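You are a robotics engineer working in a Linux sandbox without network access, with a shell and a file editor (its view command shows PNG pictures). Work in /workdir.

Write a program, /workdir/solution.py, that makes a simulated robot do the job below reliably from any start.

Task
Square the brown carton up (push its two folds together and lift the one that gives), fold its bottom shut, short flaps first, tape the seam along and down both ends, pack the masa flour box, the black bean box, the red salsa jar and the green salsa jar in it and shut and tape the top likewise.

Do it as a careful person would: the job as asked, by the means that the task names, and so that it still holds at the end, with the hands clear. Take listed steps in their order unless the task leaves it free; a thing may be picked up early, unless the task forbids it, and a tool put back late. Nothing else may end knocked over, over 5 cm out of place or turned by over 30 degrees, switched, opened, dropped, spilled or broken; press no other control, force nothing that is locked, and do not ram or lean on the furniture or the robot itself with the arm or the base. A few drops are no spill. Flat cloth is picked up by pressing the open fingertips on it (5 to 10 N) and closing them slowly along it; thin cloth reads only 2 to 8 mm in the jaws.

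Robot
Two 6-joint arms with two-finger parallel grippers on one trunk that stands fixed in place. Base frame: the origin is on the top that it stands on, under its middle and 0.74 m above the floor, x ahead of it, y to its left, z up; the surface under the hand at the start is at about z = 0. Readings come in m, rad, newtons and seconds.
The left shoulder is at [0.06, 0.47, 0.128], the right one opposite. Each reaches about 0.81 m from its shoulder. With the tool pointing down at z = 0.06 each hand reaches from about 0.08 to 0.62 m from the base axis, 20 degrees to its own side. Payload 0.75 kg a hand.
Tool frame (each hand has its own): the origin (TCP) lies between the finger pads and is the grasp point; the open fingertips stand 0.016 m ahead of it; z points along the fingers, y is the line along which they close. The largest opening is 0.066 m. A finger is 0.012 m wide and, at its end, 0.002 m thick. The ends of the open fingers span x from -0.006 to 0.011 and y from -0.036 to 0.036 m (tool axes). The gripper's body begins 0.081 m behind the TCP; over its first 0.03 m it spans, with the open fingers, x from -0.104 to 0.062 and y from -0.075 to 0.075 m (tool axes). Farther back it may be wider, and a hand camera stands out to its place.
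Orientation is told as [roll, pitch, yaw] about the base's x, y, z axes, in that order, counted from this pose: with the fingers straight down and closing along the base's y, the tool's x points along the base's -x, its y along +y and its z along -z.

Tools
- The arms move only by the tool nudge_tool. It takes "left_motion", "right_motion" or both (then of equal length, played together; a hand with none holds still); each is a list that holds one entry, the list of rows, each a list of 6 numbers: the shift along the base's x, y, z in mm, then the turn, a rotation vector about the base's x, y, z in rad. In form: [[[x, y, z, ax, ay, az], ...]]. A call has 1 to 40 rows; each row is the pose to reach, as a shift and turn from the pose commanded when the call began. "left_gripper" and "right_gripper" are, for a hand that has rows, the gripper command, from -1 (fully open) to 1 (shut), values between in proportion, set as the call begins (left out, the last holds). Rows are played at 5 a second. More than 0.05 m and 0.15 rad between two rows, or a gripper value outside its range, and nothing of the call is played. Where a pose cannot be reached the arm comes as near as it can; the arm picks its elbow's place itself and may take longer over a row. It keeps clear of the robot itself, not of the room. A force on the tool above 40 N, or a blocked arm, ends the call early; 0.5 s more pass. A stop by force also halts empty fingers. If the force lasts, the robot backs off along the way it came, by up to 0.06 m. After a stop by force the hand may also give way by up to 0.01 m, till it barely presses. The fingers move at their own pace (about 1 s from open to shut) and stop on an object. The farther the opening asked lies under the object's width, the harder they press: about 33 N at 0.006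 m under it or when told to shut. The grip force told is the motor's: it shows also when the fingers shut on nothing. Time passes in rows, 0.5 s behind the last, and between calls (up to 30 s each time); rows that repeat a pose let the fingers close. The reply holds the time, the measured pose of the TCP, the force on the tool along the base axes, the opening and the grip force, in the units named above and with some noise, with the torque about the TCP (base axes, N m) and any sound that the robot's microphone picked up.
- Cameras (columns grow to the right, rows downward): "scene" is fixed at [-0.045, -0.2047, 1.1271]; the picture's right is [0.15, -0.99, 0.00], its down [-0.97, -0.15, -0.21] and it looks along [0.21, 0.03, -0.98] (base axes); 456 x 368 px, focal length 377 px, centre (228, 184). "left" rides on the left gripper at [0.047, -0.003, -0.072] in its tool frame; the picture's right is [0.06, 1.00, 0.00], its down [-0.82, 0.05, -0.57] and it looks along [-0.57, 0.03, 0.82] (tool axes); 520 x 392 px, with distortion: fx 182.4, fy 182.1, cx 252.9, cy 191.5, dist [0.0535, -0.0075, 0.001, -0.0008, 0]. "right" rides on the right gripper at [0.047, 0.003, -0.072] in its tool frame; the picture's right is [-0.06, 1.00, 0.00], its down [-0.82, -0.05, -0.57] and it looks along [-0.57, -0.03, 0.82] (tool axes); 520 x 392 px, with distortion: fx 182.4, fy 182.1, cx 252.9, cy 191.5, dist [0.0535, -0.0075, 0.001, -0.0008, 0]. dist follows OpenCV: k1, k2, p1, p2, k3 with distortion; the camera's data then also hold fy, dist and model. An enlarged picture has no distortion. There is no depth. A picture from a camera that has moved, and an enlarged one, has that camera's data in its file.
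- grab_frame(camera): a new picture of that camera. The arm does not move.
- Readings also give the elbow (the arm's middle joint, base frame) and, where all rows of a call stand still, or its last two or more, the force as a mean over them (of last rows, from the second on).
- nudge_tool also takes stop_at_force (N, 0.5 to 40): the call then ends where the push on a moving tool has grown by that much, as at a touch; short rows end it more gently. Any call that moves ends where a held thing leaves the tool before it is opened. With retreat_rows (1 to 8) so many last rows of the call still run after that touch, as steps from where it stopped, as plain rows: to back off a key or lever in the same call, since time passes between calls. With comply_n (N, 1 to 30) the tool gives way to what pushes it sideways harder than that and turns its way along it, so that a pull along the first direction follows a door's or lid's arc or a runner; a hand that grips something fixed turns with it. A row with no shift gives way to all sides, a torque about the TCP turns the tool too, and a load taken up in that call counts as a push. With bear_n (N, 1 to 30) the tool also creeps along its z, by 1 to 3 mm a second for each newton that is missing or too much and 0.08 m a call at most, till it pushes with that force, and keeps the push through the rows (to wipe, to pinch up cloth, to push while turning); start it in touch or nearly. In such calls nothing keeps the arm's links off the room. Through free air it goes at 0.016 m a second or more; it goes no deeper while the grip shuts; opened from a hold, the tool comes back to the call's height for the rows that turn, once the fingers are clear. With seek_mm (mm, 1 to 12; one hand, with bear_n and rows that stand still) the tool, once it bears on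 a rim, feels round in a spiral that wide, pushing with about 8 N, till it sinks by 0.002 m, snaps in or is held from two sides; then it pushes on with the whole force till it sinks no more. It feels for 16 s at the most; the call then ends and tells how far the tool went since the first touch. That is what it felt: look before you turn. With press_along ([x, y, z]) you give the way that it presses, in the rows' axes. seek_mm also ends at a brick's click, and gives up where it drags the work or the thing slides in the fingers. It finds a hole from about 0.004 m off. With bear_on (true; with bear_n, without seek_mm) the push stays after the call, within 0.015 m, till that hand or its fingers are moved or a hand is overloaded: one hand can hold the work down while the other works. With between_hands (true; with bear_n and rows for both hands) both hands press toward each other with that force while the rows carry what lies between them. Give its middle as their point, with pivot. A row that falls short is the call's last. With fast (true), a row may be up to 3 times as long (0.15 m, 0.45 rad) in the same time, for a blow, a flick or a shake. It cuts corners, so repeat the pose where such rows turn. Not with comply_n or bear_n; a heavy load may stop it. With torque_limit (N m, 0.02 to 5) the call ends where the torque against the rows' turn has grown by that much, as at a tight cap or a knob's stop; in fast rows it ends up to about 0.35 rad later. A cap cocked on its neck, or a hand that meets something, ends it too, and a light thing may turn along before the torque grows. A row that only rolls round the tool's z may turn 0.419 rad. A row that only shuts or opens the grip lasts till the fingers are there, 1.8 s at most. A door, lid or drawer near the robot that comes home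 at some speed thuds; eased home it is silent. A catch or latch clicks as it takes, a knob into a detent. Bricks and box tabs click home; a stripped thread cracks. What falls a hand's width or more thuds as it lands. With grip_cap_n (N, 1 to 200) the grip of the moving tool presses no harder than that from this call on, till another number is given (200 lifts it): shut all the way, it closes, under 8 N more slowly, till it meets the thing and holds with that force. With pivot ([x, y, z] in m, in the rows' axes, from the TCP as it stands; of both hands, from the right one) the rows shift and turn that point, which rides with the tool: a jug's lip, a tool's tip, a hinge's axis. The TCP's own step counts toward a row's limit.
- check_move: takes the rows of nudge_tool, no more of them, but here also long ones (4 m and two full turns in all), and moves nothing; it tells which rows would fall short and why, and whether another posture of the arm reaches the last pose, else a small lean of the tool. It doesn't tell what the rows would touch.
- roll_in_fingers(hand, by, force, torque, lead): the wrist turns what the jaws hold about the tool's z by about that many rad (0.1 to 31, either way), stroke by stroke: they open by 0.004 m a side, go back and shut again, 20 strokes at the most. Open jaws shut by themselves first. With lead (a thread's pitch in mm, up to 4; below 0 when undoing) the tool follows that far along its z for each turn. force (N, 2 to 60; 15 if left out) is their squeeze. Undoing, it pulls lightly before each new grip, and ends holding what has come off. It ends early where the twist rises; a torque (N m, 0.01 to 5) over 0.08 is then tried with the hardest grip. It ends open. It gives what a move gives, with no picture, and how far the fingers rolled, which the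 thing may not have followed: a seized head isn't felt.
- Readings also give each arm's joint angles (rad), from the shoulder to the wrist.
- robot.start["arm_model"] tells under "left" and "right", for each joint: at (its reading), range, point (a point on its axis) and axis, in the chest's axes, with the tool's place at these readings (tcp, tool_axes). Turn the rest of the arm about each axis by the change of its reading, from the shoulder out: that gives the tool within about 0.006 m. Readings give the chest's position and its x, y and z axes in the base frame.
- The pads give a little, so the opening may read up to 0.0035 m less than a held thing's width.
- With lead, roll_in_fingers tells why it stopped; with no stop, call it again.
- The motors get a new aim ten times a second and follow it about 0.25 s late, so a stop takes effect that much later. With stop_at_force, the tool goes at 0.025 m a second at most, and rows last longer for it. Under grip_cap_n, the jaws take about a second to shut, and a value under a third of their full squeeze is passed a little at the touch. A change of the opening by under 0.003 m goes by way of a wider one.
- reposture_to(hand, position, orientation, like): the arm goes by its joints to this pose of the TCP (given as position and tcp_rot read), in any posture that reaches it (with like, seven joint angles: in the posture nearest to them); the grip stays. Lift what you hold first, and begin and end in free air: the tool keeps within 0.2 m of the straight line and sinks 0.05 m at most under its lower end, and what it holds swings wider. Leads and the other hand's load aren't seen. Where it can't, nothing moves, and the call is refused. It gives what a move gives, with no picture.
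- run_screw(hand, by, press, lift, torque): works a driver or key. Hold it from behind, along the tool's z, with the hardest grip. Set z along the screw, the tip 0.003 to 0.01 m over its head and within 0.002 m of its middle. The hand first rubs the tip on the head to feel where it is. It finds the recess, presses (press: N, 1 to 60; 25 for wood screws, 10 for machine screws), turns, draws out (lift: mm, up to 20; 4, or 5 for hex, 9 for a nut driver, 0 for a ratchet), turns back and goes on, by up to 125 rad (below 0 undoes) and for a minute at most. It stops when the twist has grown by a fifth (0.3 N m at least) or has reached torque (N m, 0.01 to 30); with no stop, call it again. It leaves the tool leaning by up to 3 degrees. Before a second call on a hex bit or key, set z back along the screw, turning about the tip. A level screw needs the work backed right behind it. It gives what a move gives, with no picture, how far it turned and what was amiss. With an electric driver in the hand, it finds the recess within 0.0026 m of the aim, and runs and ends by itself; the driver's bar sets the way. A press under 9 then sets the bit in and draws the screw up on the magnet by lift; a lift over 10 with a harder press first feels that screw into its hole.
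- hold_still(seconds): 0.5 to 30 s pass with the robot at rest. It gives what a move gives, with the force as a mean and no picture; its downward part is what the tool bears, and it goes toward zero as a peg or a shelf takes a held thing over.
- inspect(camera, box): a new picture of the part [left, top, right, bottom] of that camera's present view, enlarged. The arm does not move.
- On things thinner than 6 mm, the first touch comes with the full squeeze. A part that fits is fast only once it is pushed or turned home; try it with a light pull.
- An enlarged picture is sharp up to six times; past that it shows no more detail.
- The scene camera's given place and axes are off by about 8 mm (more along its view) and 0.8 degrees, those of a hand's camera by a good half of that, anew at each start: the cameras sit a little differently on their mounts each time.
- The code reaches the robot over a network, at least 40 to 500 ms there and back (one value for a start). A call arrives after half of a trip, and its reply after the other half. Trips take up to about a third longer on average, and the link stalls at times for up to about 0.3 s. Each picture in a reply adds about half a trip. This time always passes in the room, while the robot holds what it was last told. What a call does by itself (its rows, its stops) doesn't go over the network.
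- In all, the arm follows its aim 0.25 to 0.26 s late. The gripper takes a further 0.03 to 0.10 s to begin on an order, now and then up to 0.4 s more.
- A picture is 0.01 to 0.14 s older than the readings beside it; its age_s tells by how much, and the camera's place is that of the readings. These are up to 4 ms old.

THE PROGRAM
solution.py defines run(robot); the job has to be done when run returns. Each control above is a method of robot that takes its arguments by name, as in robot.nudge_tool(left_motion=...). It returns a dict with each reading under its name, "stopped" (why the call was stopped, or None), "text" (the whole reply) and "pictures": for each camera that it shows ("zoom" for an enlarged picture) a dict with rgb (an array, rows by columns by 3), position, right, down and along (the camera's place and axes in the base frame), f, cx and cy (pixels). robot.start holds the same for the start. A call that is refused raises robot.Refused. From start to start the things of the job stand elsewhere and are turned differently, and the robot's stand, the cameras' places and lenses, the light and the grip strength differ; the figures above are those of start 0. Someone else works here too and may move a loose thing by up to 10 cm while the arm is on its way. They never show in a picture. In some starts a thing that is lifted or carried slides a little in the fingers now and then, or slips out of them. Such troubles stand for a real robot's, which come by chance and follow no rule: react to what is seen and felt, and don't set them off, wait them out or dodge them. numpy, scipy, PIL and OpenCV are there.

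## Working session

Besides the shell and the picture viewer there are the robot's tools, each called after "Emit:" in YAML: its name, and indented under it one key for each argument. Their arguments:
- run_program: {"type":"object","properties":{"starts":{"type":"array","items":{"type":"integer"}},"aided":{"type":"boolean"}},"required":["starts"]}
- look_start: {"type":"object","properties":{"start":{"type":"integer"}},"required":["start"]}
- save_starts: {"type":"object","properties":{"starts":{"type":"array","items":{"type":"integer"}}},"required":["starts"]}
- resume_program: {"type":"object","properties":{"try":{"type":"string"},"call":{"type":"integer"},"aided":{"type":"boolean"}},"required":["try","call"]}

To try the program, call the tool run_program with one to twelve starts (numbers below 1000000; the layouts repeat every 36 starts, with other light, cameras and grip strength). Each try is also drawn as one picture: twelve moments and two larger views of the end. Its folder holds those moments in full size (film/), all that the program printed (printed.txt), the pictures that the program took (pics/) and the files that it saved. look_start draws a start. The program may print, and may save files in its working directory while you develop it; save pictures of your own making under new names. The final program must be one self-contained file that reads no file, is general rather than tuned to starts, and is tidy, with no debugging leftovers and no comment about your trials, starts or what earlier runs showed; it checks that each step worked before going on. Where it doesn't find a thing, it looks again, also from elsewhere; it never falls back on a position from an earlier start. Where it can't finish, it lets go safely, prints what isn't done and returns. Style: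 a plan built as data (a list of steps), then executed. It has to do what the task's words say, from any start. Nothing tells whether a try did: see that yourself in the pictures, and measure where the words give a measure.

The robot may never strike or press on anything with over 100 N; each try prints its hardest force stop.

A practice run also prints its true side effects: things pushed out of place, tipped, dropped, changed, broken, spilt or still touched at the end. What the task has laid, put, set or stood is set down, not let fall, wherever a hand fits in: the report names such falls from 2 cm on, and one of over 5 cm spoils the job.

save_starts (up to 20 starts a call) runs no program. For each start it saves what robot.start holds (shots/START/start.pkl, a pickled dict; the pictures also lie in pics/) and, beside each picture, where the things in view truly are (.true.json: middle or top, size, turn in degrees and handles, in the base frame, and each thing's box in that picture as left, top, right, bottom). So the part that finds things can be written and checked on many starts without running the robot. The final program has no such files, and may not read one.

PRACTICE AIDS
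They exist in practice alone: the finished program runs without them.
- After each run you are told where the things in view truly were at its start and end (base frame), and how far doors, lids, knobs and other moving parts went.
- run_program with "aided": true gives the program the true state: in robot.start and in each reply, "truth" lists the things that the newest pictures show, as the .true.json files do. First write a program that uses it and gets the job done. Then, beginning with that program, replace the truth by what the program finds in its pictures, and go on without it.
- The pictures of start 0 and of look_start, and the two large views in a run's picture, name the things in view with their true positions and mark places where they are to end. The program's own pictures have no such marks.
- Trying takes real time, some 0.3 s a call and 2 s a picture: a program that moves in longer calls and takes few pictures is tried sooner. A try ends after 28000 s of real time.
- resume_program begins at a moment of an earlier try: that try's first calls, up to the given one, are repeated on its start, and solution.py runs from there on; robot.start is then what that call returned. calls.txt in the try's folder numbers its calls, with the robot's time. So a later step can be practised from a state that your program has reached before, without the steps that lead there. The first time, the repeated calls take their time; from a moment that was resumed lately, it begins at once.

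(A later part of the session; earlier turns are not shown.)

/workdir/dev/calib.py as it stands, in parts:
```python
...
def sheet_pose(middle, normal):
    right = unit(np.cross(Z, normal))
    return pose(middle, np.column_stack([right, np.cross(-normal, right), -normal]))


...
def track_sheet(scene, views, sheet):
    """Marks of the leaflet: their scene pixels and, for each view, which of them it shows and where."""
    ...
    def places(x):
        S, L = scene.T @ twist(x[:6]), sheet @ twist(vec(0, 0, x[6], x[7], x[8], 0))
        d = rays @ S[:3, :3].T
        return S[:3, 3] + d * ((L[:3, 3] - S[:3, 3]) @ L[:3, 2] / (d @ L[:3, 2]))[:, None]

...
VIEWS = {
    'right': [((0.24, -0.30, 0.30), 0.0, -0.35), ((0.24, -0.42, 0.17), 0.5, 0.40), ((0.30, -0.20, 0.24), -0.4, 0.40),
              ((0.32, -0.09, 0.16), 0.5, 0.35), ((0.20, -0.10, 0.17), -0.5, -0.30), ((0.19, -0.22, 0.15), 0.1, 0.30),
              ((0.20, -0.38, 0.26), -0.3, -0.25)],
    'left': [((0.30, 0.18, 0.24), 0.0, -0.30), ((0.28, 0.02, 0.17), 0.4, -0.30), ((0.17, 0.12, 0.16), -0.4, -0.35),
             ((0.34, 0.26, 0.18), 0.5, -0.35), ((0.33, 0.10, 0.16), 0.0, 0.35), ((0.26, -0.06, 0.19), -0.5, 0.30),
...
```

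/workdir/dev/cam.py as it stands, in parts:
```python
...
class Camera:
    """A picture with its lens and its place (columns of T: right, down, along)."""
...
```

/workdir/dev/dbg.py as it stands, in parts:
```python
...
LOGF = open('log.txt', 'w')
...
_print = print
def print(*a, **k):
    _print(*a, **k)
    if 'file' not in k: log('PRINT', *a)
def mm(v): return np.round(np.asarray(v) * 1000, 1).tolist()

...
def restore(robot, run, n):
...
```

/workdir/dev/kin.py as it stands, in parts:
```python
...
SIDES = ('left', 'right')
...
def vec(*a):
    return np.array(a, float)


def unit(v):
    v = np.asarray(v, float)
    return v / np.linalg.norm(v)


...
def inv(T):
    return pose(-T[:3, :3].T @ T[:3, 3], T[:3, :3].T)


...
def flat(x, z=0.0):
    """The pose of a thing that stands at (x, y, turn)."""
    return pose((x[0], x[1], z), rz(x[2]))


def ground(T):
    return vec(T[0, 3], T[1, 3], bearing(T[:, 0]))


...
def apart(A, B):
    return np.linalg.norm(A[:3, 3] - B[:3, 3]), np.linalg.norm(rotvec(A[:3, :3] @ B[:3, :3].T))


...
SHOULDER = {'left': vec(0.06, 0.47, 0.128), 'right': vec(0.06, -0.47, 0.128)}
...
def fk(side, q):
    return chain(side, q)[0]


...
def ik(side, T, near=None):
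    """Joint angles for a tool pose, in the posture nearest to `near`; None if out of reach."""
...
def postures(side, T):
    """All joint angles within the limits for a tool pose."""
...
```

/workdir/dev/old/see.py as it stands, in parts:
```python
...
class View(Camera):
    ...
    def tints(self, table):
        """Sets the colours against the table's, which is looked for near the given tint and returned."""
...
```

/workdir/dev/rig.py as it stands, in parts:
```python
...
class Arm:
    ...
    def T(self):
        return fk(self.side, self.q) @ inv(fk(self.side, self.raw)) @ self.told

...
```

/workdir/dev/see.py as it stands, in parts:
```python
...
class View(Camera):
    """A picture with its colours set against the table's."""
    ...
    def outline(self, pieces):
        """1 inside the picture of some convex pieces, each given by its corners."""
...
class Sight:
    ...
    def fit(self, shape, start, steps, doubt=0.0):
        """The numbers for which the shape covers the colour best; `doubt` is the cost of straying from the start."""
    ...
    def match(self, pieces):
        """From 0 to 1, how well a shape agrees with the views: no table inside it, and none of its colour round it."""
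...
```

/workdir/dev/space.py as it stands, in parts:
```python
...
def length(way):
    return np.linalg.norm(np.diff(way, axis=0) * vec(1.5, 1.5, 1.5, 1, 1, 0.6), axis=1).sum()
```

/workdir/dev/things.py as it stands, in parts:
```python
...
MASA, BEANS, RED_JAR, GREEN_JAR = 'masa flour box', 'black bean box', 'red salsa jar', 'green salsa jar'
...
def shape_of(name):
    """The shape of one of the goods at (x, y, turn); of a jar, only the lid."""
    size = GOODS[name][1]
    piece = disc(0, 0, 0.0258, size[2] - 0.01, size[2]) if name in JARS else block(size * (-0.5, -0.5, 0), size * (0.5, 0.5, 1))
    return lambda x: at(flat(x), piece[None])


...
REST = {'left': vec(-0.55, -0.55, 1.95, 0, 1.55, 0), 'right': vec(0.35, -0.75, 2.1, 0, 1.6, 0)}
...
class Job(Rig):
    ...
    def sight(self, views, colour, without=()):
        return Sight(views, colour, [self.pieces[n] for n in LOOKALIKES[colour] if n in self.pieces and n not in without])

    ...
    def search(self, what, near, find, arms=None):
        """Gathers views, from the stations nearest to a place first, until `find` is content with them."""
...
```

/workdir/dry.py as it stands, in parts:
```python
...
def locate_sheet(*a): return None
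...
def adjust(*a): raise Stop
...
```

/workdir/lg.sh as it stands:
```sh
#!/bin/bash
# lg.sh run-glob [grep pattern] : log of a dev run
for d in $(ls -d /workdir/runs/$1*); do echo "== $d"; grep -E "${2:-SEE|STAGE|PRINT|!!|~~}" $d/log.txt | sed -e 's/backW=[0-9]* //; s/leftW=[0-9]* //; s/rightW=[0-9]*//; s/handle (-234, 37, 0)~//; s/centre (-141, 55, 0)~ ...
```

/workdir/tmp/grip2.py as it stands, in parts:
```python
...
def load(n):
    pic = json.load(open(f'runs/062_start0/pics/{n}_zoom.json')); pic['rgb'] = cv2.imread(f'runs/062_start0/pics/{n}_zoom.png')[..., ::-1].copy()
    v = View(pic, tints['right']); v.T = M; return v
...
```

View /workdir/tmp/m.png

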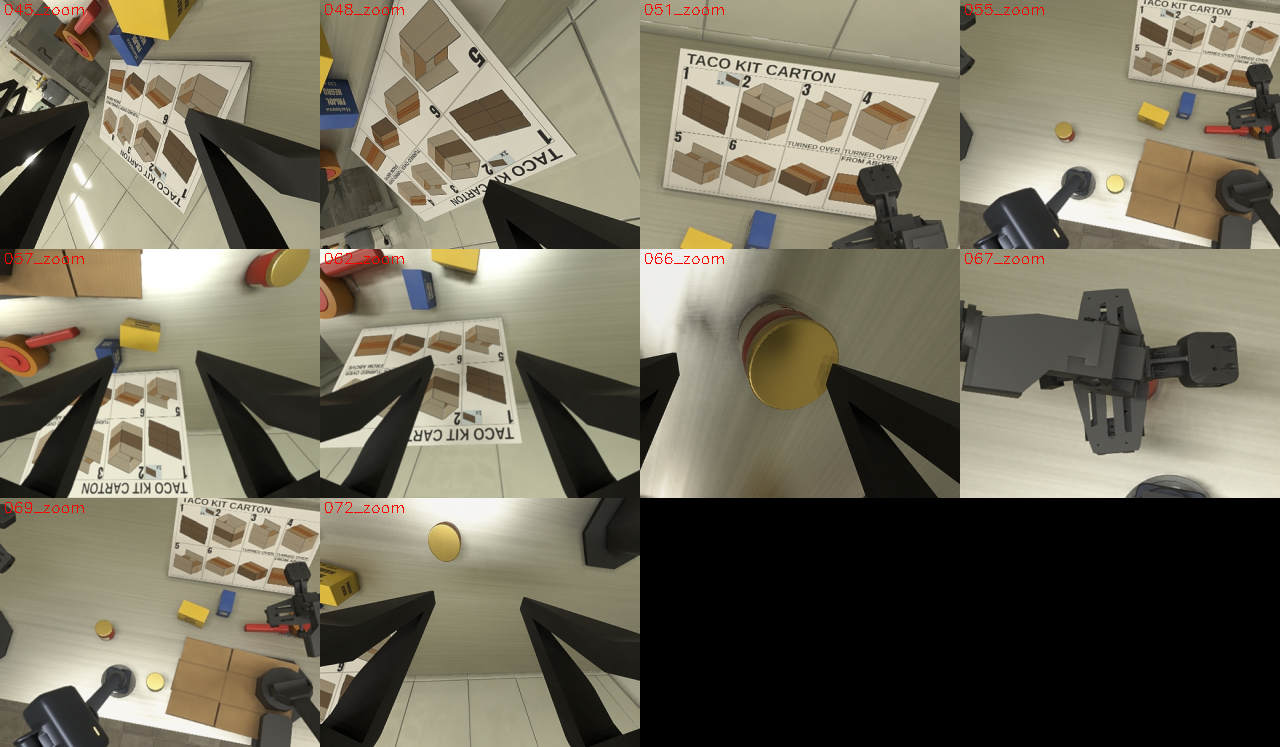

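```bash
cd /workdir && cat lib.py; cat runs/072_start6/pics/069_zoom.json | head -c 700; echo; cat dev/calib.py
```

```text
"""Offline access to the solution's parts."""
import os, signal, pickle, time
_src = ''.join(open('/workdir/dev/' + f).read() for f in open('/workdir/dev/parts.txt').read().split())
open('/workdir/tmp/lib_src', 'w').write(_src)
exec(compile(_src, '/workdir/tmp/lib_src', 'exec'))
np.set_printoptions(precision=4, suppress=True, linewidth=170); D = np.radians
{"position": [-0.1004, -0.1516, 1.1882], "right": [0.1857, -0.9826, 0.0], "down": [-0.9467, -0.1789, -0.2679], "along": [0.2633, 0.0497, -0.9634], "f": 552.0, "cx": 220.1, "cy": 176.1, "age_s": 0.107}


# ---- Calibration on the leaflet ----

def sheet_map(camera, sheet, size, scale):
    """For each cell of a grid on the plane `sheet`, the pixel that shows it."""
    u, v = np.meshgrid(np.arange(size[0]), np.arange(size[1]))
    grid = np.stack([(u - size[0] / 2) / scale, (v - size[1] / 2) / scale, u * 0], -1)
    return camera.project(at(sheet, grid)).astype(np.float32)


def flatten_on(camera, px):
    return cv2.cvtColor(cv2.remap(camera.rgb, px[..., 0], px[..., 1], cv2.INTER_CUBIC), cv2.COLOR_RGB2GRAY)


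def match_sheets(a, b):
    """The homography between two flattened views, with the matches that bear it out."""
    sift = cv2.SIFT_create(contrastThreshold=0.02)
    (ka, da), (kb, db) = (sift.detectAndCompute(cv2.normalize(g, None, 0, 255, cv2.NORM_MINMAX), None) for g in (a, b))
    if min(len(ka), len(kb)) < 10:
        return None
    pairs = [m for m, n in cv2.BFMatcher().knnMatch(da, db, k=2) if m.distance < 0.82 * n.distance]
    if len(pairs) < 10:
        return None
    pa, pb = np.float32([ka[m.queryIdx].pt for m in pairs]), np.float32([kb[m.trainIdx].pt for m in pairs])
    H, good = cv2.findHomography(pa, pb, cv2.RANSAC, 3)
    if H is None or good.sum() < 10 or not 0.3 < np.linalg.det(H[:2, :2]) < 3:
        return None
    return H, pa[good[:, 0] > 0], pb[good[:, 0] > 0]


def sample(field, points):
    points = np.asarray(points, np.float32)
    return np.stack([map_coordinates(field[..., k], points.T[::-1], order=1) for k in range(field.shape[-1])], -1)


def triangulate(cameras, pixels):
    A, b = 0, 0
    for camera, px in zip(cameras, pixels):
        d = camera.rays(px)
        across = np.eye(3) - d[..., :, None] * d[..., None, :]
        A, b = A + across, b + across @ camera.T[:3, 3]
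    return np.linalg.solve(A, b[..., None])[..., 0]


def sheet_pose(middle, normal):
    right = unit(np.cross(Z, normal))
    return pose(middle, np.column_stack([right, np.cross(-normal, right), -normal]))


def locate_sheet(scene, views, guess):
    """The leaflet's plane, from what the scene camera and the hand views see of it."""
    maps = [sheet_map(c, guess, (900, 640), 1000) for c in [scene] + views]
    flats = [flatten_on(c, m) for c, m in zip([scene] + views, maps)]
    middles, normals = [], []
    for view, px, flat in zip(views, maps[1:], flats[1:]):
        found = match_sheets(flats[0], flat)
        if found and len(found[1]) >= 15:
            P = triangulate((scene, view), (sample(maps[0], found[1]), sample(px, found[2])))
            normal = np.linalg.svd(P - P.mean(0), full_matrices=False)[2][2]
            normals.append(normal * np.sign(normal[2]))
            middles.append(P)
    if not middles:
        return None
    return sheet_pose(np.percentile(np.vstack(middles), [3, 97], axis=0).mean(0), unit(np.median(normals, 0)))


def follow(model, image, marks, half, reach, least):
    """Which of the model's marks are found in the image within some reach, and where, to a fraction of a pixel."""
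    ids, places, wide = [], [], half + reach
    image = np.pad(image, wide)
    for j, (u, v) in enumerate(marks):
        s = cv2.matchTemplate(image[v:v + 2 * wide + 1, u:u + 2 * wide + 1],
                              model[v - half:v + half + 1, u - half:u + half + 1], cv2.TM_CCOEFF_NORMED)
        b, a = np.unravel_index(s.argmax(), s.shape)
        if s.max() > least and 0 < min(a, b) and max(a, b) < 2 * reach:
            da, db = ((p[0] - p[2]) / 2 / (p[0] - 2 * p[1] + p[2] - 1e-9) for p in (s[b, a - 1:a + 2], s[b - 1:b + 2, a]))
            ids.append(j)
            places.append((u + a - reach + da, v + b - reach + db))
    return ids, np.float32(places)


def track_sheet(scene, views, sheet):
    """Marks of the leaflet: their scene pixels and, for each view, which of them it shows and where."""
    def smooth(camera, px):
        return cv2.GaussianBlur(flatten_on(camera, px).astype(np.float32), (0, 0), 1.8)

    size = (700, 540)
    base = sheet_map(scene, sheet, size, 1300)
    model = smooth(scene, base)
    marks = cv2.goodFeaturesToTrack(model[50:-50, 50:-50], 170, 0.03, 17)[:, 0].astype(int) + 50
    seen = []
    for view in views:
        px = sheet_map(view, sheet, size, 1300)
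        for half, reach, least in ((26, 80, 0.7), (20, 14, 0.8), (16, 5, 0.87)):
            ids, places = follow(model, smooth(view, px), marks, half, reach, least)
            H, good = cv2.findHomography(np.float32(marks[ids]), places, cv2.RANSAC, 2 + reach / 20) if len(ids) >= 15 else (None, None)
            if H is None or good.sum() < 15:
                seen.append(None)
                break
            good = good[:, 0] > 0
            found = np.array(ids)[good], sample(px, places[good])
            px = cv2.warpPerspective(px, H, size, flags=cv2.INTER_LINEAR | cv2.WARP_INVERSE_MAP, borderValue=(-9, -9))
        else:
            seen.append(found)
    return base[marks[:, 1], marks[:, 0]], seen


def adjust(rig, scene, shots, sheet):
    """Fits the joints' zero errors and the cameras' mounts to the views of the leaflet."""
    marks, seen = track_sheet(scene, [view for _, _, view in shots], sheet)
    rays = scene.local_rays(marks)
    used = [(arm, fk(arm.side, raw), raw, view) + s for (arm, raw, view), s in zip(shots, seen) if s]
    spread = np.r_[[0.008] * 3, [0.01] * 3, 1, 1, 1, np.tile(np.r_[[0.03] * 6, [0.003] * 3, [0.005] * 3], 2)]
    first = {'left': 9, 'right': 21}

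    def places(x):
        S, L = scene.T @ twist(x[:6]), sheet @ twist(vec(0, 0, x[6], x[7], x[8], 0))
        d = rays @ S[:3, :3].T
        return S[:3, 3] + d * ((L[:3, 3] - S[:3, 3]) @ L[:3, 2] / (d @ L[:3, 2]))[:, None]

    def misfit(x):
        P, out = places(x), []
        for arm, told, raw, view, ids, px in used:
            k, mount = first[arm.side], rig.mounts[arm.side]
            T = fk(arm.side, raw + x[k:k + 6]) @ mount @ twist(x[k + 6:k + 12]) @ inv(told @ mount) @ view.told
            out.append(((view.project(P[ids], T) - px) * 182 / view.K[0, 0] * 4 / np.sqrt(len(ids))).ravel())
        return np.concatenate(out + [x / spread * 0.08])

    if min(sum(u[0] is arm for u in used) for arm in rig.arms.values()) < 4:
        raise Trouble('the leaflet was not seen well enough to calibrate on')
    fit = least_squares(misfit, np.zeros(33), loss='soft_l1', f_scale=0.2, x_scale=spread.clip(0, 0.03), max_nfev=25)
    if np.median(abs(fit.fun)) > 0.2:
        raise Trouble('the views of the leaflet do not agree')
    rig.scene.T = rig.scene.T @ twist(fit.x[:6])
    for side, k in first.items():
        arm = rig.arms[side]
        arm.offset, arm.lens = fit.x[k:k + 6], twist(fit.x[k + 6:k + 12])
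        arm.goal = arm.goal + arm.offset
    times = np.bincount(np.concatenate([u[4] for u in used]), minlength=len(marks))
    return places(fit.x)[times >= 3]


# Where the hand stands, how it is rolled about its line of sight, and how far that line lies off the camera's axis.
VIEWS = {
    'right': [((0.24, -0.30, 0.30), 0.0, -0.35), ((0.24, -0.42, 0.17), 0.5, 0.40), ((0.30, -0.20, 0.24), -0.4, 0.40),
              ((0.32, -0.09, 0.16), 0.5, 0.35), ((0.20, -0.10, 0.17), -0.5, -0.30), ((0.19, -0.22, 0.15), 0.1, 0.30),
              ((0.20, -0.38, 0.26), -0.3, -0.25)],
    'left': [((0.30, 0.18, 0.24), 0.0, -0.30), ((0.28, 0.02, 0.17), 0.4, -0.30), ((0.17, 0.12, 0.16), -0.4, -0.35),
             ((0.34, 0.26, 0.18), 0.5, -0.35), ((0.33, 0.10, 0.16), 0.0, 0.35), ((0.26, -0.06, 0.19), -0.5, 0.30),
             ((0.25, 0.01, 0.27), 0.5, 0.35)]}


def sighting(sight, roll, off):
    """Tool axes for which a line of sight lies this far above the middle of the hand camera's picture."""
    return aim(sight, rot(unit(sight), roll) @ -Z) @ ry(0.607 - off)


def calibrate(job):
    """Learns the true poses of the hands and the cameras by looking at the leaflet from many postures."""
    sheet, shots = sheet_pose(vec(0.54, -0.28, 0.13), unit(vec(-2, 0, 1))), []
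    job.boxes['leaflet'] = (pose((0.68, -0.28, 0.04), ry(0.55)), vec(0.23, 0.31, 0.3, 0))
    job.boxes['unseen things'] = (pose((0.3, -0.15, 0)), vec(0.4, 0.45, 0.078, 0))
    job.rest()
    scene = job.look('scene', at(sheet, corners(0, vec(0.32, 0.22, 0.04))))
    for arm in (job.right, job.left):
        for i, (point, roll, off) in enumerate(VIEWS[arm.side]):
            q = ik(arm.side, pose(point, sighting(sheet[:3, 3] - point - 0.06 * Z, roll, off)))
            if margin(q) > 0.08:
                job.travel(arm, q)
                shots.append((arm, arm.raw, job.look(arm.side, at(sheet, corners(0, vec(0.27, 0.19, 0))))))
            if arm is job.right and i in (2, 6):
                found = locate_sheet(scene, [view for _, _, view in shots], sheet)
                sheet = sheet if found is None else found
        job.rest()
    marks = adjust(job, job.look('scene', at(sheet, corners(0, vec(0.24, 0.18, 0)))), shots, sheet)
    normal = np.linalg.svd(marks - marks.mean(0))[2][2]
    sheet = sheet_pose(marks.mean(0), normal * np.sign(normal[2]))
    across = at(inv(sheet), marks)[:, 0]
    sheet = sheet @ pose(((across.min() + across.max()) / 2, (0.133 - sheet[2, 3]) / sheet[2, 1], 0.03))
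    job.boxes['leaflet'] = (sheet, vec(0.215, 0.16, 0.03, 0))
    job.pieces['leaflet'] = np.array([at(sheet, corners((x, y, -0.03), vec(0.07, 0.08, 0))) for x in (-0.14, 0, 0.14) for y in (-0.08, 0.08)])
```

```bash
cd /workdir && cat > off.py <<'E'
"""Offline: restore a checkpoint and rebuild views from a run's pictures."""
import os, glob, json, pickle
os.makedirs('/workdir/tmp/off', exist_ok=True); os.chdir('/workdir/tmp/off')
_src = ''.join(open('/workdir/dev/' + f).read() for f in open('/workdir/dev/parts.txt').read().split() + ['dbg.py'])
open('/workdir/tmp/off_src', 'w').write(_src)
exec(compile(_src, '/workdir/tmp/off_src', 'exec'))
signal.alarm(0); LOGF = __import__('sys').stdout
def pic(run, n):
    f = glob.glob('/workdir/runs/%s*/pics/%03d_zoom.png' % (run, n))[0]
    d = json.load(open(f[:-3] + 'json')); d['rgb'] = cv2.imread(f)[..., ::-1].copy(); return d
def view_of(job, run, n):
    """Rebuilds a view; its true place is found from the told one through the arm's joints."""
    d = pic(run, n); told = Camera(d).told
    if told[2, 3] > 0.9:
        v = View(d, job.tints['scene']); v.T = job.scene.T; v.name = 'scene'; return v
    best = None
    for side in SIDES:
        a = job.arms[side]
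        for q in postures(side, told @ inv(job.mounts[side])):
            c = length([q, REST[side]]) + 3 * np.linalg.norm(told[:3, 3] - SHOULDER[side]) + (0 if HINT.get(n, side) == side else 99)
            if best is None or c < best[0]: best = (c, side, q)
    _, side, q = best; a = job.arms[side]
    v = View(d, job.tints[side]); v.T = fk(side, q + a.offset) @ job.mounts[side] @ a.lens; v.name = side; return v
HINT = {}
def show(sight, pieces=None, name='m.png', w=426):
    ims = []
    for v, m in zip(sight.views, sight.maps):
        im = v.rgb[..., ::-1].copy(); e = np.dstack([(m.clip(-1, 0) * -255), m.clip(0) * 255, m * 0]).astype(np.uint8)
        if pieces is not None:
            c = cv2.findContours(v.outline(pieces).astype(np.uint8), cv2.RETR_LIST, cv2.CHAIN_APPROX_NONE)[0]
            for x in (im, e): cv2.drawContours(x, c, -1, (0, 0, 255), 1)
        ims.append(np.vstack([cv2.resize(x, (w, int(w * 0.78)), interpolation=cv2.INTER_AREA) for x in (im, e)]))
    cv2.imwrite('/workdir/tmp/' + name, np.hstack(ims))
E
cat > tmp/t1.py <<'E'
import sys; sys.path.insert(0, '/workdir')
from off import *
R = '072_start6'; job, _ = restore(None, R, 49); HINT.update({66: 'left', 72: 'left'})
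print(job.tints)
vs = [view_of(job, R, n) for n in (66, 69, 72)]
s = job.sight(vs[:1], 'gold', [RED_JAR]); sh = shape_of(RED_JAR)
x = s.fit(sh, ground(job.places[RED_JAR]), (0.008, 0.008, 0.15)); print(x, s.match(sh(x)), apart(flat(x), job.places[RED_JAR]))
s2 = job.sight(vs[1:], 'blue'); print(s2.search(shape_of(BEANS), 0.065, 0.07, np.arange(6) * np.pi / 6))
s.views += s2.views; s.maps += s2.maps
show(s, np.vstack([sh(x)]))
E
python3 tmp/t1.py
```

```text
{'scene': array([0.0299, 0.1999], dtype=float32), 'left': array([0.026 , 0.2059], dtype=float32), 'right': array([0.0148, 0.1645], dtype=float32)}
[49 0s] PRINT {'scene': array([0.0299, 0.1999], dtype=float32), 'left': array([0.026 , 0.2059], dtype=float32), 'right': array([0.0148, 0.1645], dtype=float32)}
[0.1294 0.1066 0.0455] 0.89607453 (np.float64(0.03381166456282378), np.float64(0.05631426845944049))
[49 0s] PRINT [0.1294 0.1066 0.0455] 0.89607453 (np.float64(0.03381166456282378), np.float64(0.05631426845944049))
[]
[49 0s] PRINT []
```

View /workdir/tmp/m.png

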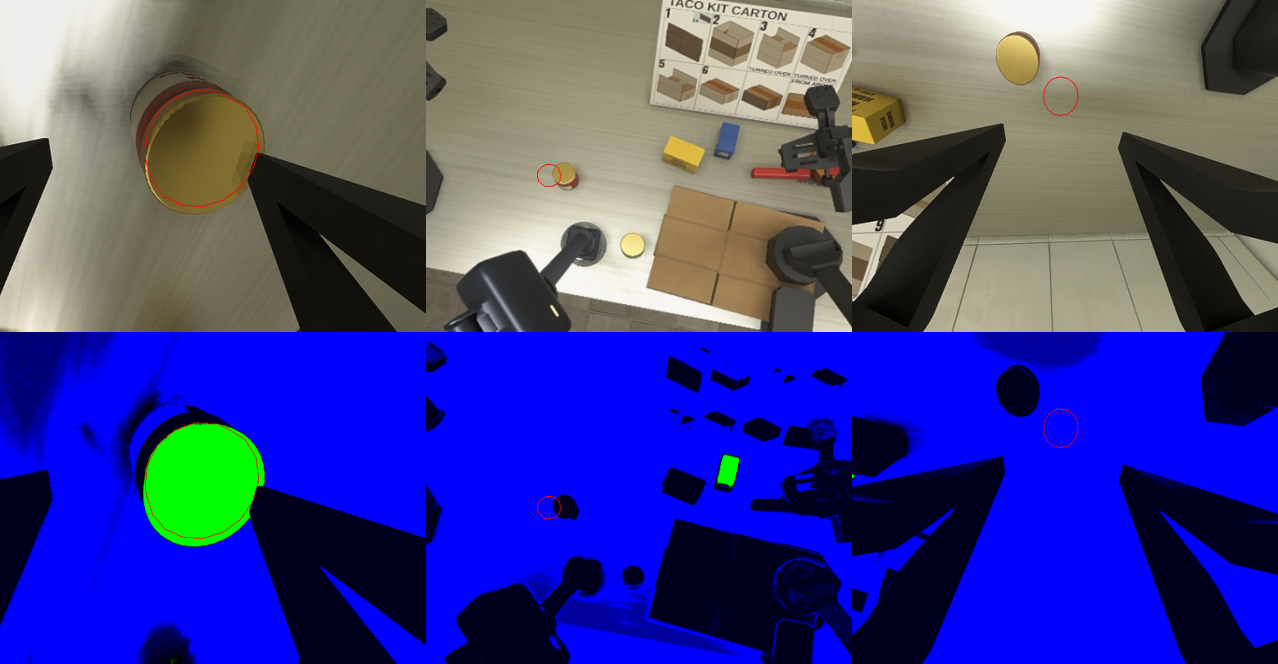

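```bash
cd /workdir && cat > tmp/t2.py <<'E'
import sys; sys.path.insert(0, '/workdir')
from off import *
for R in ['072_start6', '072_start9', '072_start12', '072_start17'] + [os.path.basename(d) for d in sorted(glob.glob('/workdir/runs/0[56]*_start*')) if glob.glob(d + '/ck4?.pkl')]:
    n = int(os.path.basename(sorted(glob.glob('/workdir/runs/%s/ck[34]?.pkl' % R))[0])[2:-4])
    job, _ = restore(None, R, n)
    _print(R, *[np.degrees(a.offset).round(1) for a in job.arms.values()], mm(job.scene.T[:3, 3] - job.scene.told[:3, 3]), [mm(a.lens[:3, 3]) for a in job.arms.values()])
E
python3 tmp/t2.py; ./mont.py 072_start6 zoom 5 256 1-51
```

```text
/workdir/runs/072_start6 16Traceback (most recent call last):
  File "/workdir/tmp/t2.py", line 6, in <module>
    _print(R, *[np.degrees(a.offset).round(1) for a in job.arms.values()], mm(job.scene.T[:3, 3] - job.scene.told[:3, 3]), [mm(a.lens[:3, 3]) for a in job.arms.values()])
    ^^^^^^
NameError: name '_print' is not defined. Did you mean: 'print'?
```

View /workdir/tmp/m.png

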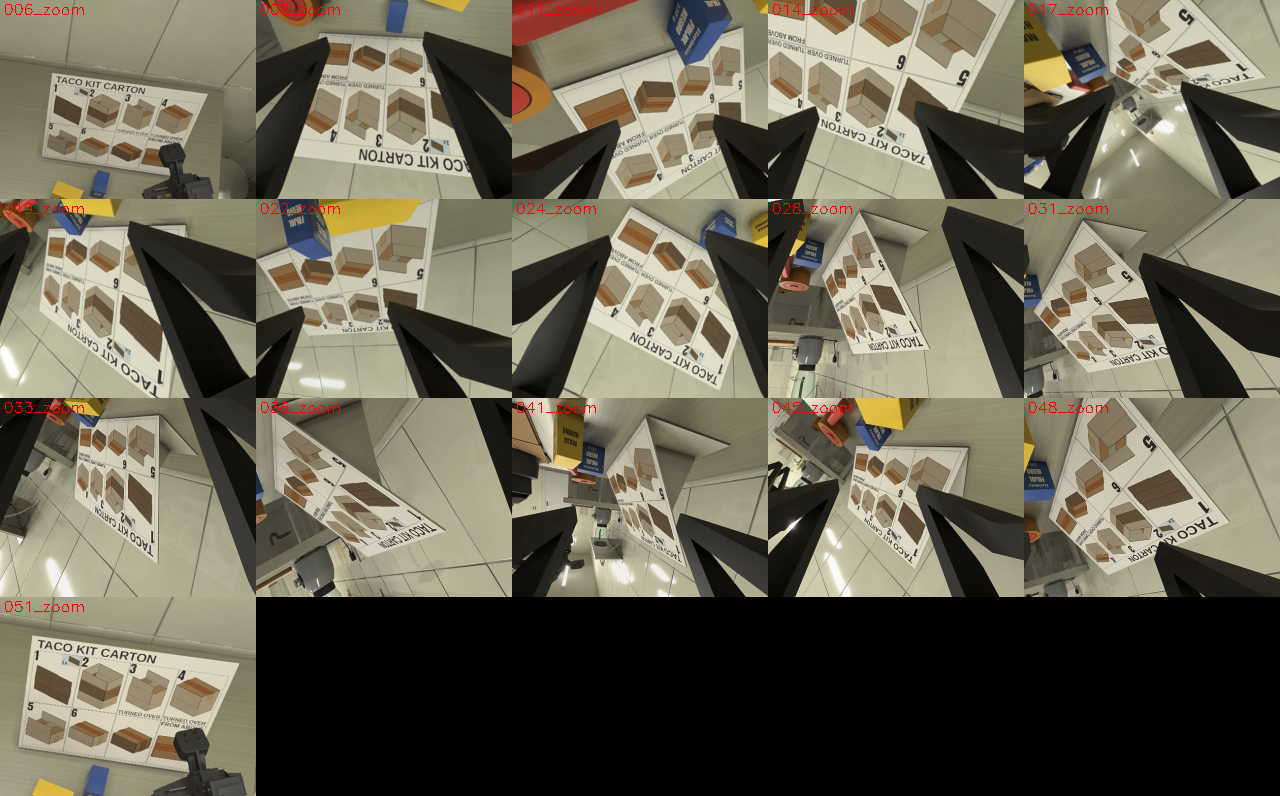

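```bash
cd /workdir && sed -i 's/^signal.alarm(0).*/signal.alarm(0); signal.setitimer(signal.ITIMER_PROF, 0); LOGF = __import__("sys").stdout; print = _print/' off.py && sed -i 's/_print/print/' tmp/t2.py && python3 tmp/t2.py; sed -n 60,183p dev/kin.py
```

```text
072_start6 [ 3.1 -3.8  1.3 -5.7 -5.7  3.2] [ 1.9  0.1  0.  -4.8  1.  -1. ] [0.7, -0.2, 11.6] [[-30.0, -28.6, -5.7], [1.7, -4.2, 4.2]]
072_start9 [-0.4  0.1  0.1  1.1  0.9  0.3] [ 0.  -0.6  0.7  0.4 -0.6 -1.2] [-10.1, -3.9, -4.8] [[-0.2, 0.7, -4.6], [-2.9, 2.4, -0.9]]
072_start12 [ 1.7  0.1 -0.1 -3.   2.9 -2.3] [ 0.1 -0.2  0.1  1.4 -0.5  1.1] [3.0, 2.6, -4.4] [[7.2, -0.4, 2.3], [-1.3, -1.2, 0.9]]
072_start17 [ 0.5  0.7 -0.3 -1.3  0.2 -1.5] [-0.5  0.4 -0.1  1.1 -0.3  1.1] [11.9, 5.5, 11.1] [[0.6, 2.5, 4.7], [-0.3, -0.3, 4.3]]
060_start0 [ 0.1 -0.   0.  -0.8 -0.6  1.9] [-1.4 -0.3  0.3  3.5  0.2  1.3] [-0.1, -0.4, -3.1] [[1.0, -2.0, -3.0], [-3.5, 2.4, -1.9]]
060_start9 [-0.3  0.1  0.1  1.1  0.8  0.4] [-0.  -0.6  0.7  0.4 -0.6 -1.1] [-10.1, -3.6, -4.3] [[0.0, 0.4, -4.7], [-2.6, 2.4, -0.8]]
    return pose(-T[:3, :3].T @ T[:3, 3], T[:3, :3].T)


def at(T, p):
    return np.asarray(p, float) @ T[:3, :3].T + T[:3, 3]


def shift(T, by):
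    return pose(T[:3, 3] + by, T[:3, :3])


def heading(angle):
    return vec(np.cos(angle), np.sin(angle), 0)


def bearing(d):
    return np.arctan2(d[1], d[0])


def flat(x, z=0.0):
    """The pose of a thing that stands at (x, y, turn)."""
    return pose((x[0], x[1], z), rz(x[2]))


def ground(T):
    return vec(T[0, 3], T[1, 3], bearing(T[:, 0]))


def twist(x):
    return pose(x[:3], Rot.from_rotvec(x[3:6]).as_matrix())


def corners(middle, half):
    return np.asarray(middle) + np.array([[i, j, k] for i in (-1, 1) for j in (-1, 1) for k in (-1, 1)]) * half


def block(low, high):
    return corners(np.add(low, high) / 2, np.subtract(high, low) / 2)


def disc(x, y, radius, low, high):
    return np.array([radius * heading(a) + (x, y, z) for a in np.arange(16) * np.pi / 8 for z in (low, high)])


def aim(z, back):
    """Tool axes with the fingers along z and the hand camera on the side of `back`."""
    z = unit(z)
    x = unit(np.asarray(back, float) - z * np.dot(back, z))
    return np.column_stack([x, np.cross(z, x), z])


def blend(A, B, t):
    R = Rot.from_rotvec(rotvec(B[:3, :3] @ A[:3, :3].T) * t).as_matrix() @ A[:3, :3]
    return pose(A[:3, 3] + (B[:3, 3] - A[:3, 3]) * t, R)


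def apart(A, B):
    return np.linalg.norm(A[:3, 3] - B[:3, 3]), np.linalg.norm(rotvec(A[:3, :3] @ B[:3, :3].T))


# ---- The arms' joints ----

SHOULDER = {'left': vec(0.06, 0.47, 0.128), 'right': vec(0.06, -0.47, 0.128)}
SIGN = {'left': vec(-1, 1, 1, -1, 1, -1), 'right': vec(1, 1, 1, 1, 1, 1)}
UPPER, FORE, HAND = vec(0.0596, 0, 0.3), 0.3, 0.1998
LOW = vec(-3.054, -1.815, 0.3, -3.054, -1.832, -3.054)
HIGH = vec(3.054, 1.221, 3.106, 3.054, 2.199, 3.054)


def chain(side, q):
    """Tool pose, joint points and joint axes; q is counted as for the right arm."""
    R0 = rz(q[0])
    R1 = R0 @ ry(q[1])
    R2 = R1 @ ry(q[2])
    R3 = R2 @ rz(q[3])
    R4 = R3 @ ry(q[4])
    s = SHOULDER[side]
    e = s + R1 @ UPPER
    w = e + R2[:, 2] * FORE
    T = pose(w + R4[:, 2] * HAND, R4 @ rz(q[5]))
    return T, np.array([s, s, e, w, w, w]), np.array([Z, R0[:, 1], R0[:, 1], R2[:, 2], R3[:, 1], R4[:, 2]])


def fk(side, q):
    return chain(side, q)[0]


def wrap(a):
    return (a + np.pi) % (2 * np.pi) - np.pi


def ik(side, T, near=None):
    """Joint angles for a tool pose, in the posture nearest to `near`; None if out of reach."""
    w = T[:3, 3] - T[:3, 2] * HAND - SHOULDER[side]
    upper, lead = np.linalg.norm(UPPER), np.arctan2(UPPER[0], UPPER[2])
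    r, d = np.hypot(w[0], w[1]), np.linalg.norm(w)
    c = (d * d - upper ** 2 - FORE ** 2) / (2 * upper * FORE)
    if abs(c) > 1:
        return None
    bend = np.arccos(c)
    q0 = bearing(w)
    q1 = np.arctan2(r, w[2]) - np.arctan2(FORE * np.sin(bend), upper + FORE * c) - lead
    q2 = bend + lead
    M = (rz(q0) @ ry(q1 + q2)).T @ T[:3, :3]
    q3, q4, q5 = np.arctan2(M[1, 2], M[0, 2]), np.arccos(np.clip(M[2, 2], -1, 1)), np.arctan2(M[2, 1], -M[2, 0])
    both = [vec(q0, q1, q2, q3, q4, q5), vec(q0, q1, q2, wrap(q3 + np.pi), -q4, wrap(q5 + np.pi))]
    if near is None:
        return min(both, key=lambda q: abs(q[3]))
    for q in both:
        q[[3, 5]] = near[[3, 5]] + wrap(q[[3, 5]] - near[[3, 5]])
    return min(both, key=lambda q: np.abs(q - near).sum())


def postures(side, T):
    """All joint angles within the limits for a tool pose."""
    q = ik(side, T)
    if q is None:
        return []
    flipped = vec(*q[:3], wrap(q[3] + np.pi), -q[4], wrap(q[5] + np.pi))
    return [p for p in (q, flipped) if margin(p) > 0]


def margin(q):
    return -1.0 if q is None else min((q - LOW).min(), (HIGH - q).min())
```

```bash
cd /workdir && cat > offcal.py <<'E'
import sys; sys.path.insert(0, '/workdir')
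from off import *
class FakeRobot:
    class Refused(Exception): pass
def load(R):
    d = glob.glob('/workdir/runs/%s*' % R)[0]
    n = int(os.path.basename(sorted(glob.glob(d + '/ck[34]?.pkl'))[0])[2:-4]); old, _ = restore(None, R, n)
    job, _ = restore(None, R, 0)
    ns = sorted(int(os.path.basename(f).split('_')[0]) for f in glob.glob(d + '/pics/*_zoom.png'))
    scenes, shots = [], []
    for k in ns:
        p = pic(R, k); told = Camera(p).told
        if told[2, 3] > 0.9:
            v = View(p, job.tints['scene']); v.T = job.scene.T; scenes.append(v)
            if len(scenes) == 2: break
            continue
        c = min((np.linalg.norm((told @ inv(job.mounts[s]))[:3, 3] - w[0]) + (s == 'left') * (len(shots) < 4) + (s == 'right') * (len(shots) > 7), s) for s in SIDES for w in VIEWS[s])
        side = c[1]; q = ik(side, told @ inv(job.mounts[side]))
        v = View(p, job.tints[side]); v.n = k; shots.append((job.arms[side], q, v))
    return job, scenes, shots
if __name__ == '__main__':
    for R in sys.argv[1:]:
        job, scenes, shots = load(R)
        sheet = sheet_pose(vec(0.54, -0.28, 0.13), unit(vec(-2, 0, 1)))
        for n in (3, 7):
            f = locate_sheet(scenes[0], [v for _, _, v in shots[:n]], sheet); sheet = sheet if f is None else f
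        print(R, sheet[:3, 3], sheet[:3, 2])
        ls = least_squares; keep = []
        def spy_ls(*a, **k):
            keep.append(ls(*a, **k)); return keep[-1]
        import off; off.least_squares = spy_ls
        marks, seen = track_sheet(scenes[1], [v for _, _, v in shots], sheet)
        try: adjust(job, scenes[1], shots, sheet)
        except Trouble as e: print(e)
        off.least_squares = ls
        i = 0
        for (a, q, v), s in zip(shots, seen):
            if not s: print('  ', a.side, v.n, None); continue
            r = keep[-1].fun[i:i + 2 * len(s[0])] * np.sqrt(len(s[0])) / 4; i += 2 * len(s[0])
            print('  ', a.side, v.n, len(s[0]), 'rms px %.2f' % np.sqrt(np.mean(r ** 2)))
        print([np.degrees(a.offset).round(1) for a in job.arms.values()], [mm(a.lens[:3, 3]) for a in job.arms.values()])
E
python3 offcal.py 072_start6 072_start12 | paste -sd' ' | sed 's/  */ /g'
```

```text
072_start6 [ 0.4596 -0.2981 0.1476] [ 0.8637 0.0684 -0.4993] right 8 108 rms px 0.14 right 11 108 rms px 0.39 right 14 109 rms px 0.23 right 17 86 rms px 0.25 right 19 117 rms px 0.13 right 22 105 rms px 0.12 right 24 116 rms px 0.17 left 28 127 rms px 0.43 left 31 15 rms px 20.73 left 33 128 rms px 0.34 left 36 118 rms px 0.65 left 41 None left 45 120 rms px 0.38 left 48 None [array([-1. , 1. , -1. , -0. , -3. , -3.3]), array([ 1.3, 0.2, 0. , -4.8, 1. , -1. ])] [[-7.5, -9.8, -0.4], [2.0, -4.5, 3.8]] 072_start12 [ 0.4781 -0.2496 0.1625] [ 0.8535 -0.1042 -0.5106] right 8 107 rms px 0.09 right 11 122 rms px 0.18 right 14 117 rms px 0.16 right 17 96 rms px 0.16 right 19 115 rms px 0.09 right 22 104 rms px 0.10 right 24 126 rms px 0.09 left 28 141 rms px 0.16 left 30 117 rms px 0.13 left 33 123 rms px 0.09 left 35 133 rms px 0.23 left 40 None left 45 113 rms px 0.20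 left 47 114 rms px 0.11 [array([ 1.7, 0.1, -0.1, -3. , 2.9, -2.2]), array([ 0.1, -0.2, 0.1, 1.4, -0.5, 1.1])] [[7.3, -0.8, 2.3], [-1.3, -1.4, 0.9]]
```

```bash
cd /workdir && ./lg.sh 072_start12 "" 210 | cut -c1-210 | head -70
```

```text
== /workdir/runs/072_start12
[0 0s] STAGE 0 calibrate the arms and cameras cpu 0
[40 62s] STAGE 1 find the things cpu 13
[49 80s] SEE find_goods True [0.92,0.92,0.97,0.97,0.97,0.99] cpu 0.8 masa [0.326,0.058,2.501] err [-3.5,0.6] 0.3; black [0.27,-0.07,2.406] err [-4.4,1.4] 0.9; red s [0.22,0.134,0.028] err [-4.6,-2.2] 0.0; green
[49 80s] SEE find_gun True [0.95,0.79] cpu 1.0 [0.251,-0.529,-1.445] err at grip [-1.2,2.2,0.0] 0.2
[49 80s] SEE find_blank True [0.99] cpu 0.8 [0.075,-0.322,-0.092] TRUE [0.076,-0.318,-0.111]
[49 80s] STAGE 2 clear the table cpu 16
[51 86s] SEE see_good True [0.99] cpu 0.1 red s [0.22,0.136,0.033] err [-5.4,0.4] 0.0
[60 100s] SEE see_good True [0.98] cpu 0.1 red s [0.402,0.639,1.466] err [-12.8,1.6] 0.0
[62 105s] SEE see_good True [0.99] cpu 0.1 masa [0.323,0.059,2.515] err [-5.7,1.8] 1.1
[67 115s] clear_table/carry/travel L [0.443,0.547,0.092] err [10.5,1.7,17.3] F [-4.1,-1.4,0.5] gap 0.0 !! ['stopped in row 15 (left hand): the held thing left the tool; the commanded pose is now the measured on
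[67 115s] PRINT Could not clear the table: a move ended early (stopped in row 15 (left hand): the held thing left the tool; the commanded pose is now the measured one).
[80 131s] SEE see_good False [0.0,0.0] cpu 0.2 masa [0.323,0.059,2.515] err [-136.7,-456.2] -40.9
[85 140s] SEE find_goods True [0.89,0.89,0.8,0.8,0.8,1.0,1.0] cpu 0.6 masa [0.42,0.503,1.277] err [-39.5,-11.9] 68.2; black [0.271,-0.072,2.379] err [-3.4,-1.3] -0.7; red s [0.401,0.637,0.111] err [-14.5,-0.1] 
[85 140s] PRINT Could not clear the table: the masa flour box is no longer where it was.
[97 155s] SEE see_good True [1.0] cpu 0.1 green [0.13,-0.009,0.122] err [-4.1,0.9] 0.0
[107 169s] SEE see_good True [0.99] cpu 0.1 green [0.422,0.35,1.278] err [-8.6,2.1] 0.0
[109 173s] SEE see_good True [0.93] cpu 0.1 black [0.27,-0.07,2.412] err [-3.5,0.8] 1.2
[120 189s] SEE see_good True [0.96] cpu 0.1 black [0.44,0.448,3.078] err [-9.4,3.2] 1.4
[120 189s] STAGE 3 square the carton up cpu 19
[121 189s] SEE find_blank True [0.99] cpu 0.3 [0.076,-0.322,-0.1] TRUE [0.076,-0.318,-0.111]
[125 196s] SEE still_there True [0.9] cpu 0.1 [0.076,-0.322,-0.1] TRUE [0.076,-0.318,-0.111]
[130 209s] SEE find_blank True [0.98] cpu 0.4 [0.168,-0.107,-0.228] TRUE [0.17,-0.106,-0.243]
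[133 213s] SEE still_there True [0.98] cpu 0.1 [0.168,-0.107,-0.228] TRUE [0.17,-0.106,-0.243]
[142 230s] SEE find_blank True [0.98] cpu 1.0 [0.21,0.031,-0.062] TRUE [0.213,0.033,-0.09]
[156 253s] SEE find_tube True [0.96] cpu 1.0 [ 0.219 0.093 -0.075 1.717] 
[159 262s] STAGE 4 stand the carton on its top cpu 24
[164 269s] SEE find_tube True [0.98] cpu 0.9 [ 0.212 0.045 -0.053 1.367] 
[172 292s] ~~ stand_up/move_both right {'handle': 3}
[173 295s] STAGE 5 crease the short bottom flaps cpu 27
[180 309s] SEE see_carton None [0.97] cpu 2.1 [227.2,16.2] 81.2 flaps [-1,1,2,-1] TRUE [229.5,15.0,127.0,80.5] 
[192 341s] STAGE 6 shut the bottom cpu 29
[199 355s] SEE see_carton None [0.97] cpu 1.8 [233.7,10.1] 24.4 flaps [45,50,1,1] TRUE [235.0,8.5,127.0,23.4] leftB=49 rightB=49 
[206 379s] ~~ fold_long_flaps/move right {'arm': -12}
[207 383s] ~~ fold_long_flaps/move left {'arm': -12}
[220 410s] SEE see_carton None [0.97] cpu 1.5 [233.3,12.2] 24.5 flaps [85,90,53,47] TRUE [235.0,10.5,127.0,23.4] backB=51 backT=2 frontB=45 leftB=87 rightB=87 
[225 419s] SEE see_carton None [0.96] cpu 1.2 [234.5,13.1] 25.5 flaps [90,90,93,93] TRUE [235.0,10.5,126.0,23.4] backB=90 frontB=90 leftB=90 rightB=90 
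[225 419s] STAGE 7 tape the bottom cpu 34
[228 426s] SEE see_gun True [0.83,0.87] cpu 0.2 [0.235,-0.517,-1.591] err at grip [-3.3,-0.9,0.0] 0.8
[231 427s] SEE see_gun True [0.81,0.89] cpu 0.1 [0.236,-0.517,-1.59] err at grip [-3.5,-0.3,0.0] 0.9
[235 432s] SEE see_gun_grip None [0.95] cpu 0.2 grip [-175.1,37.0,-5.4] alpha 90.0 twist 0.0 TRUE [-229.9,37.0,-1.0] [-136.0,52.7,-1.0]
[236 435s] take_gun/move R [0.278,-0.385,0.125] err [4.5,73.0,-60.9] F [6.1,-0.5,0.5] gap 0.3 !! ['stopped in row 9 (right hand): the held thing left the tool; the commanded pose is now the measured one']
[236 435s] PRINT Could not tape the bottom: a move ended early (stopped in row 9 (right hand): the held thing left the tool; the commanded pose is now the measured one).
[251 457s] SEE see_carton None [0.96] cpu 1.8 [234.4,12.0] 25.2 flaps [80,93,75,80] TRUE [235.0,10.0,127.0,23.7] backB=52 frontB=52 leftB=87 rightB=87 
[256 466s] SEE see_carton None [0.96] cpu 1.3 [235.0,12.4] 25.4 flaps [90,90,93,93] TRUE [235.0,10.5,126.0,23.9] backB=90 frontB=90 leftB=90 rightB=90 
[257 473s] SEE see_gun raised [] cpu 0.0 [0.236,-0.517,-1.59] err at grip [-6.8,9.6,0.0] 0.9
```

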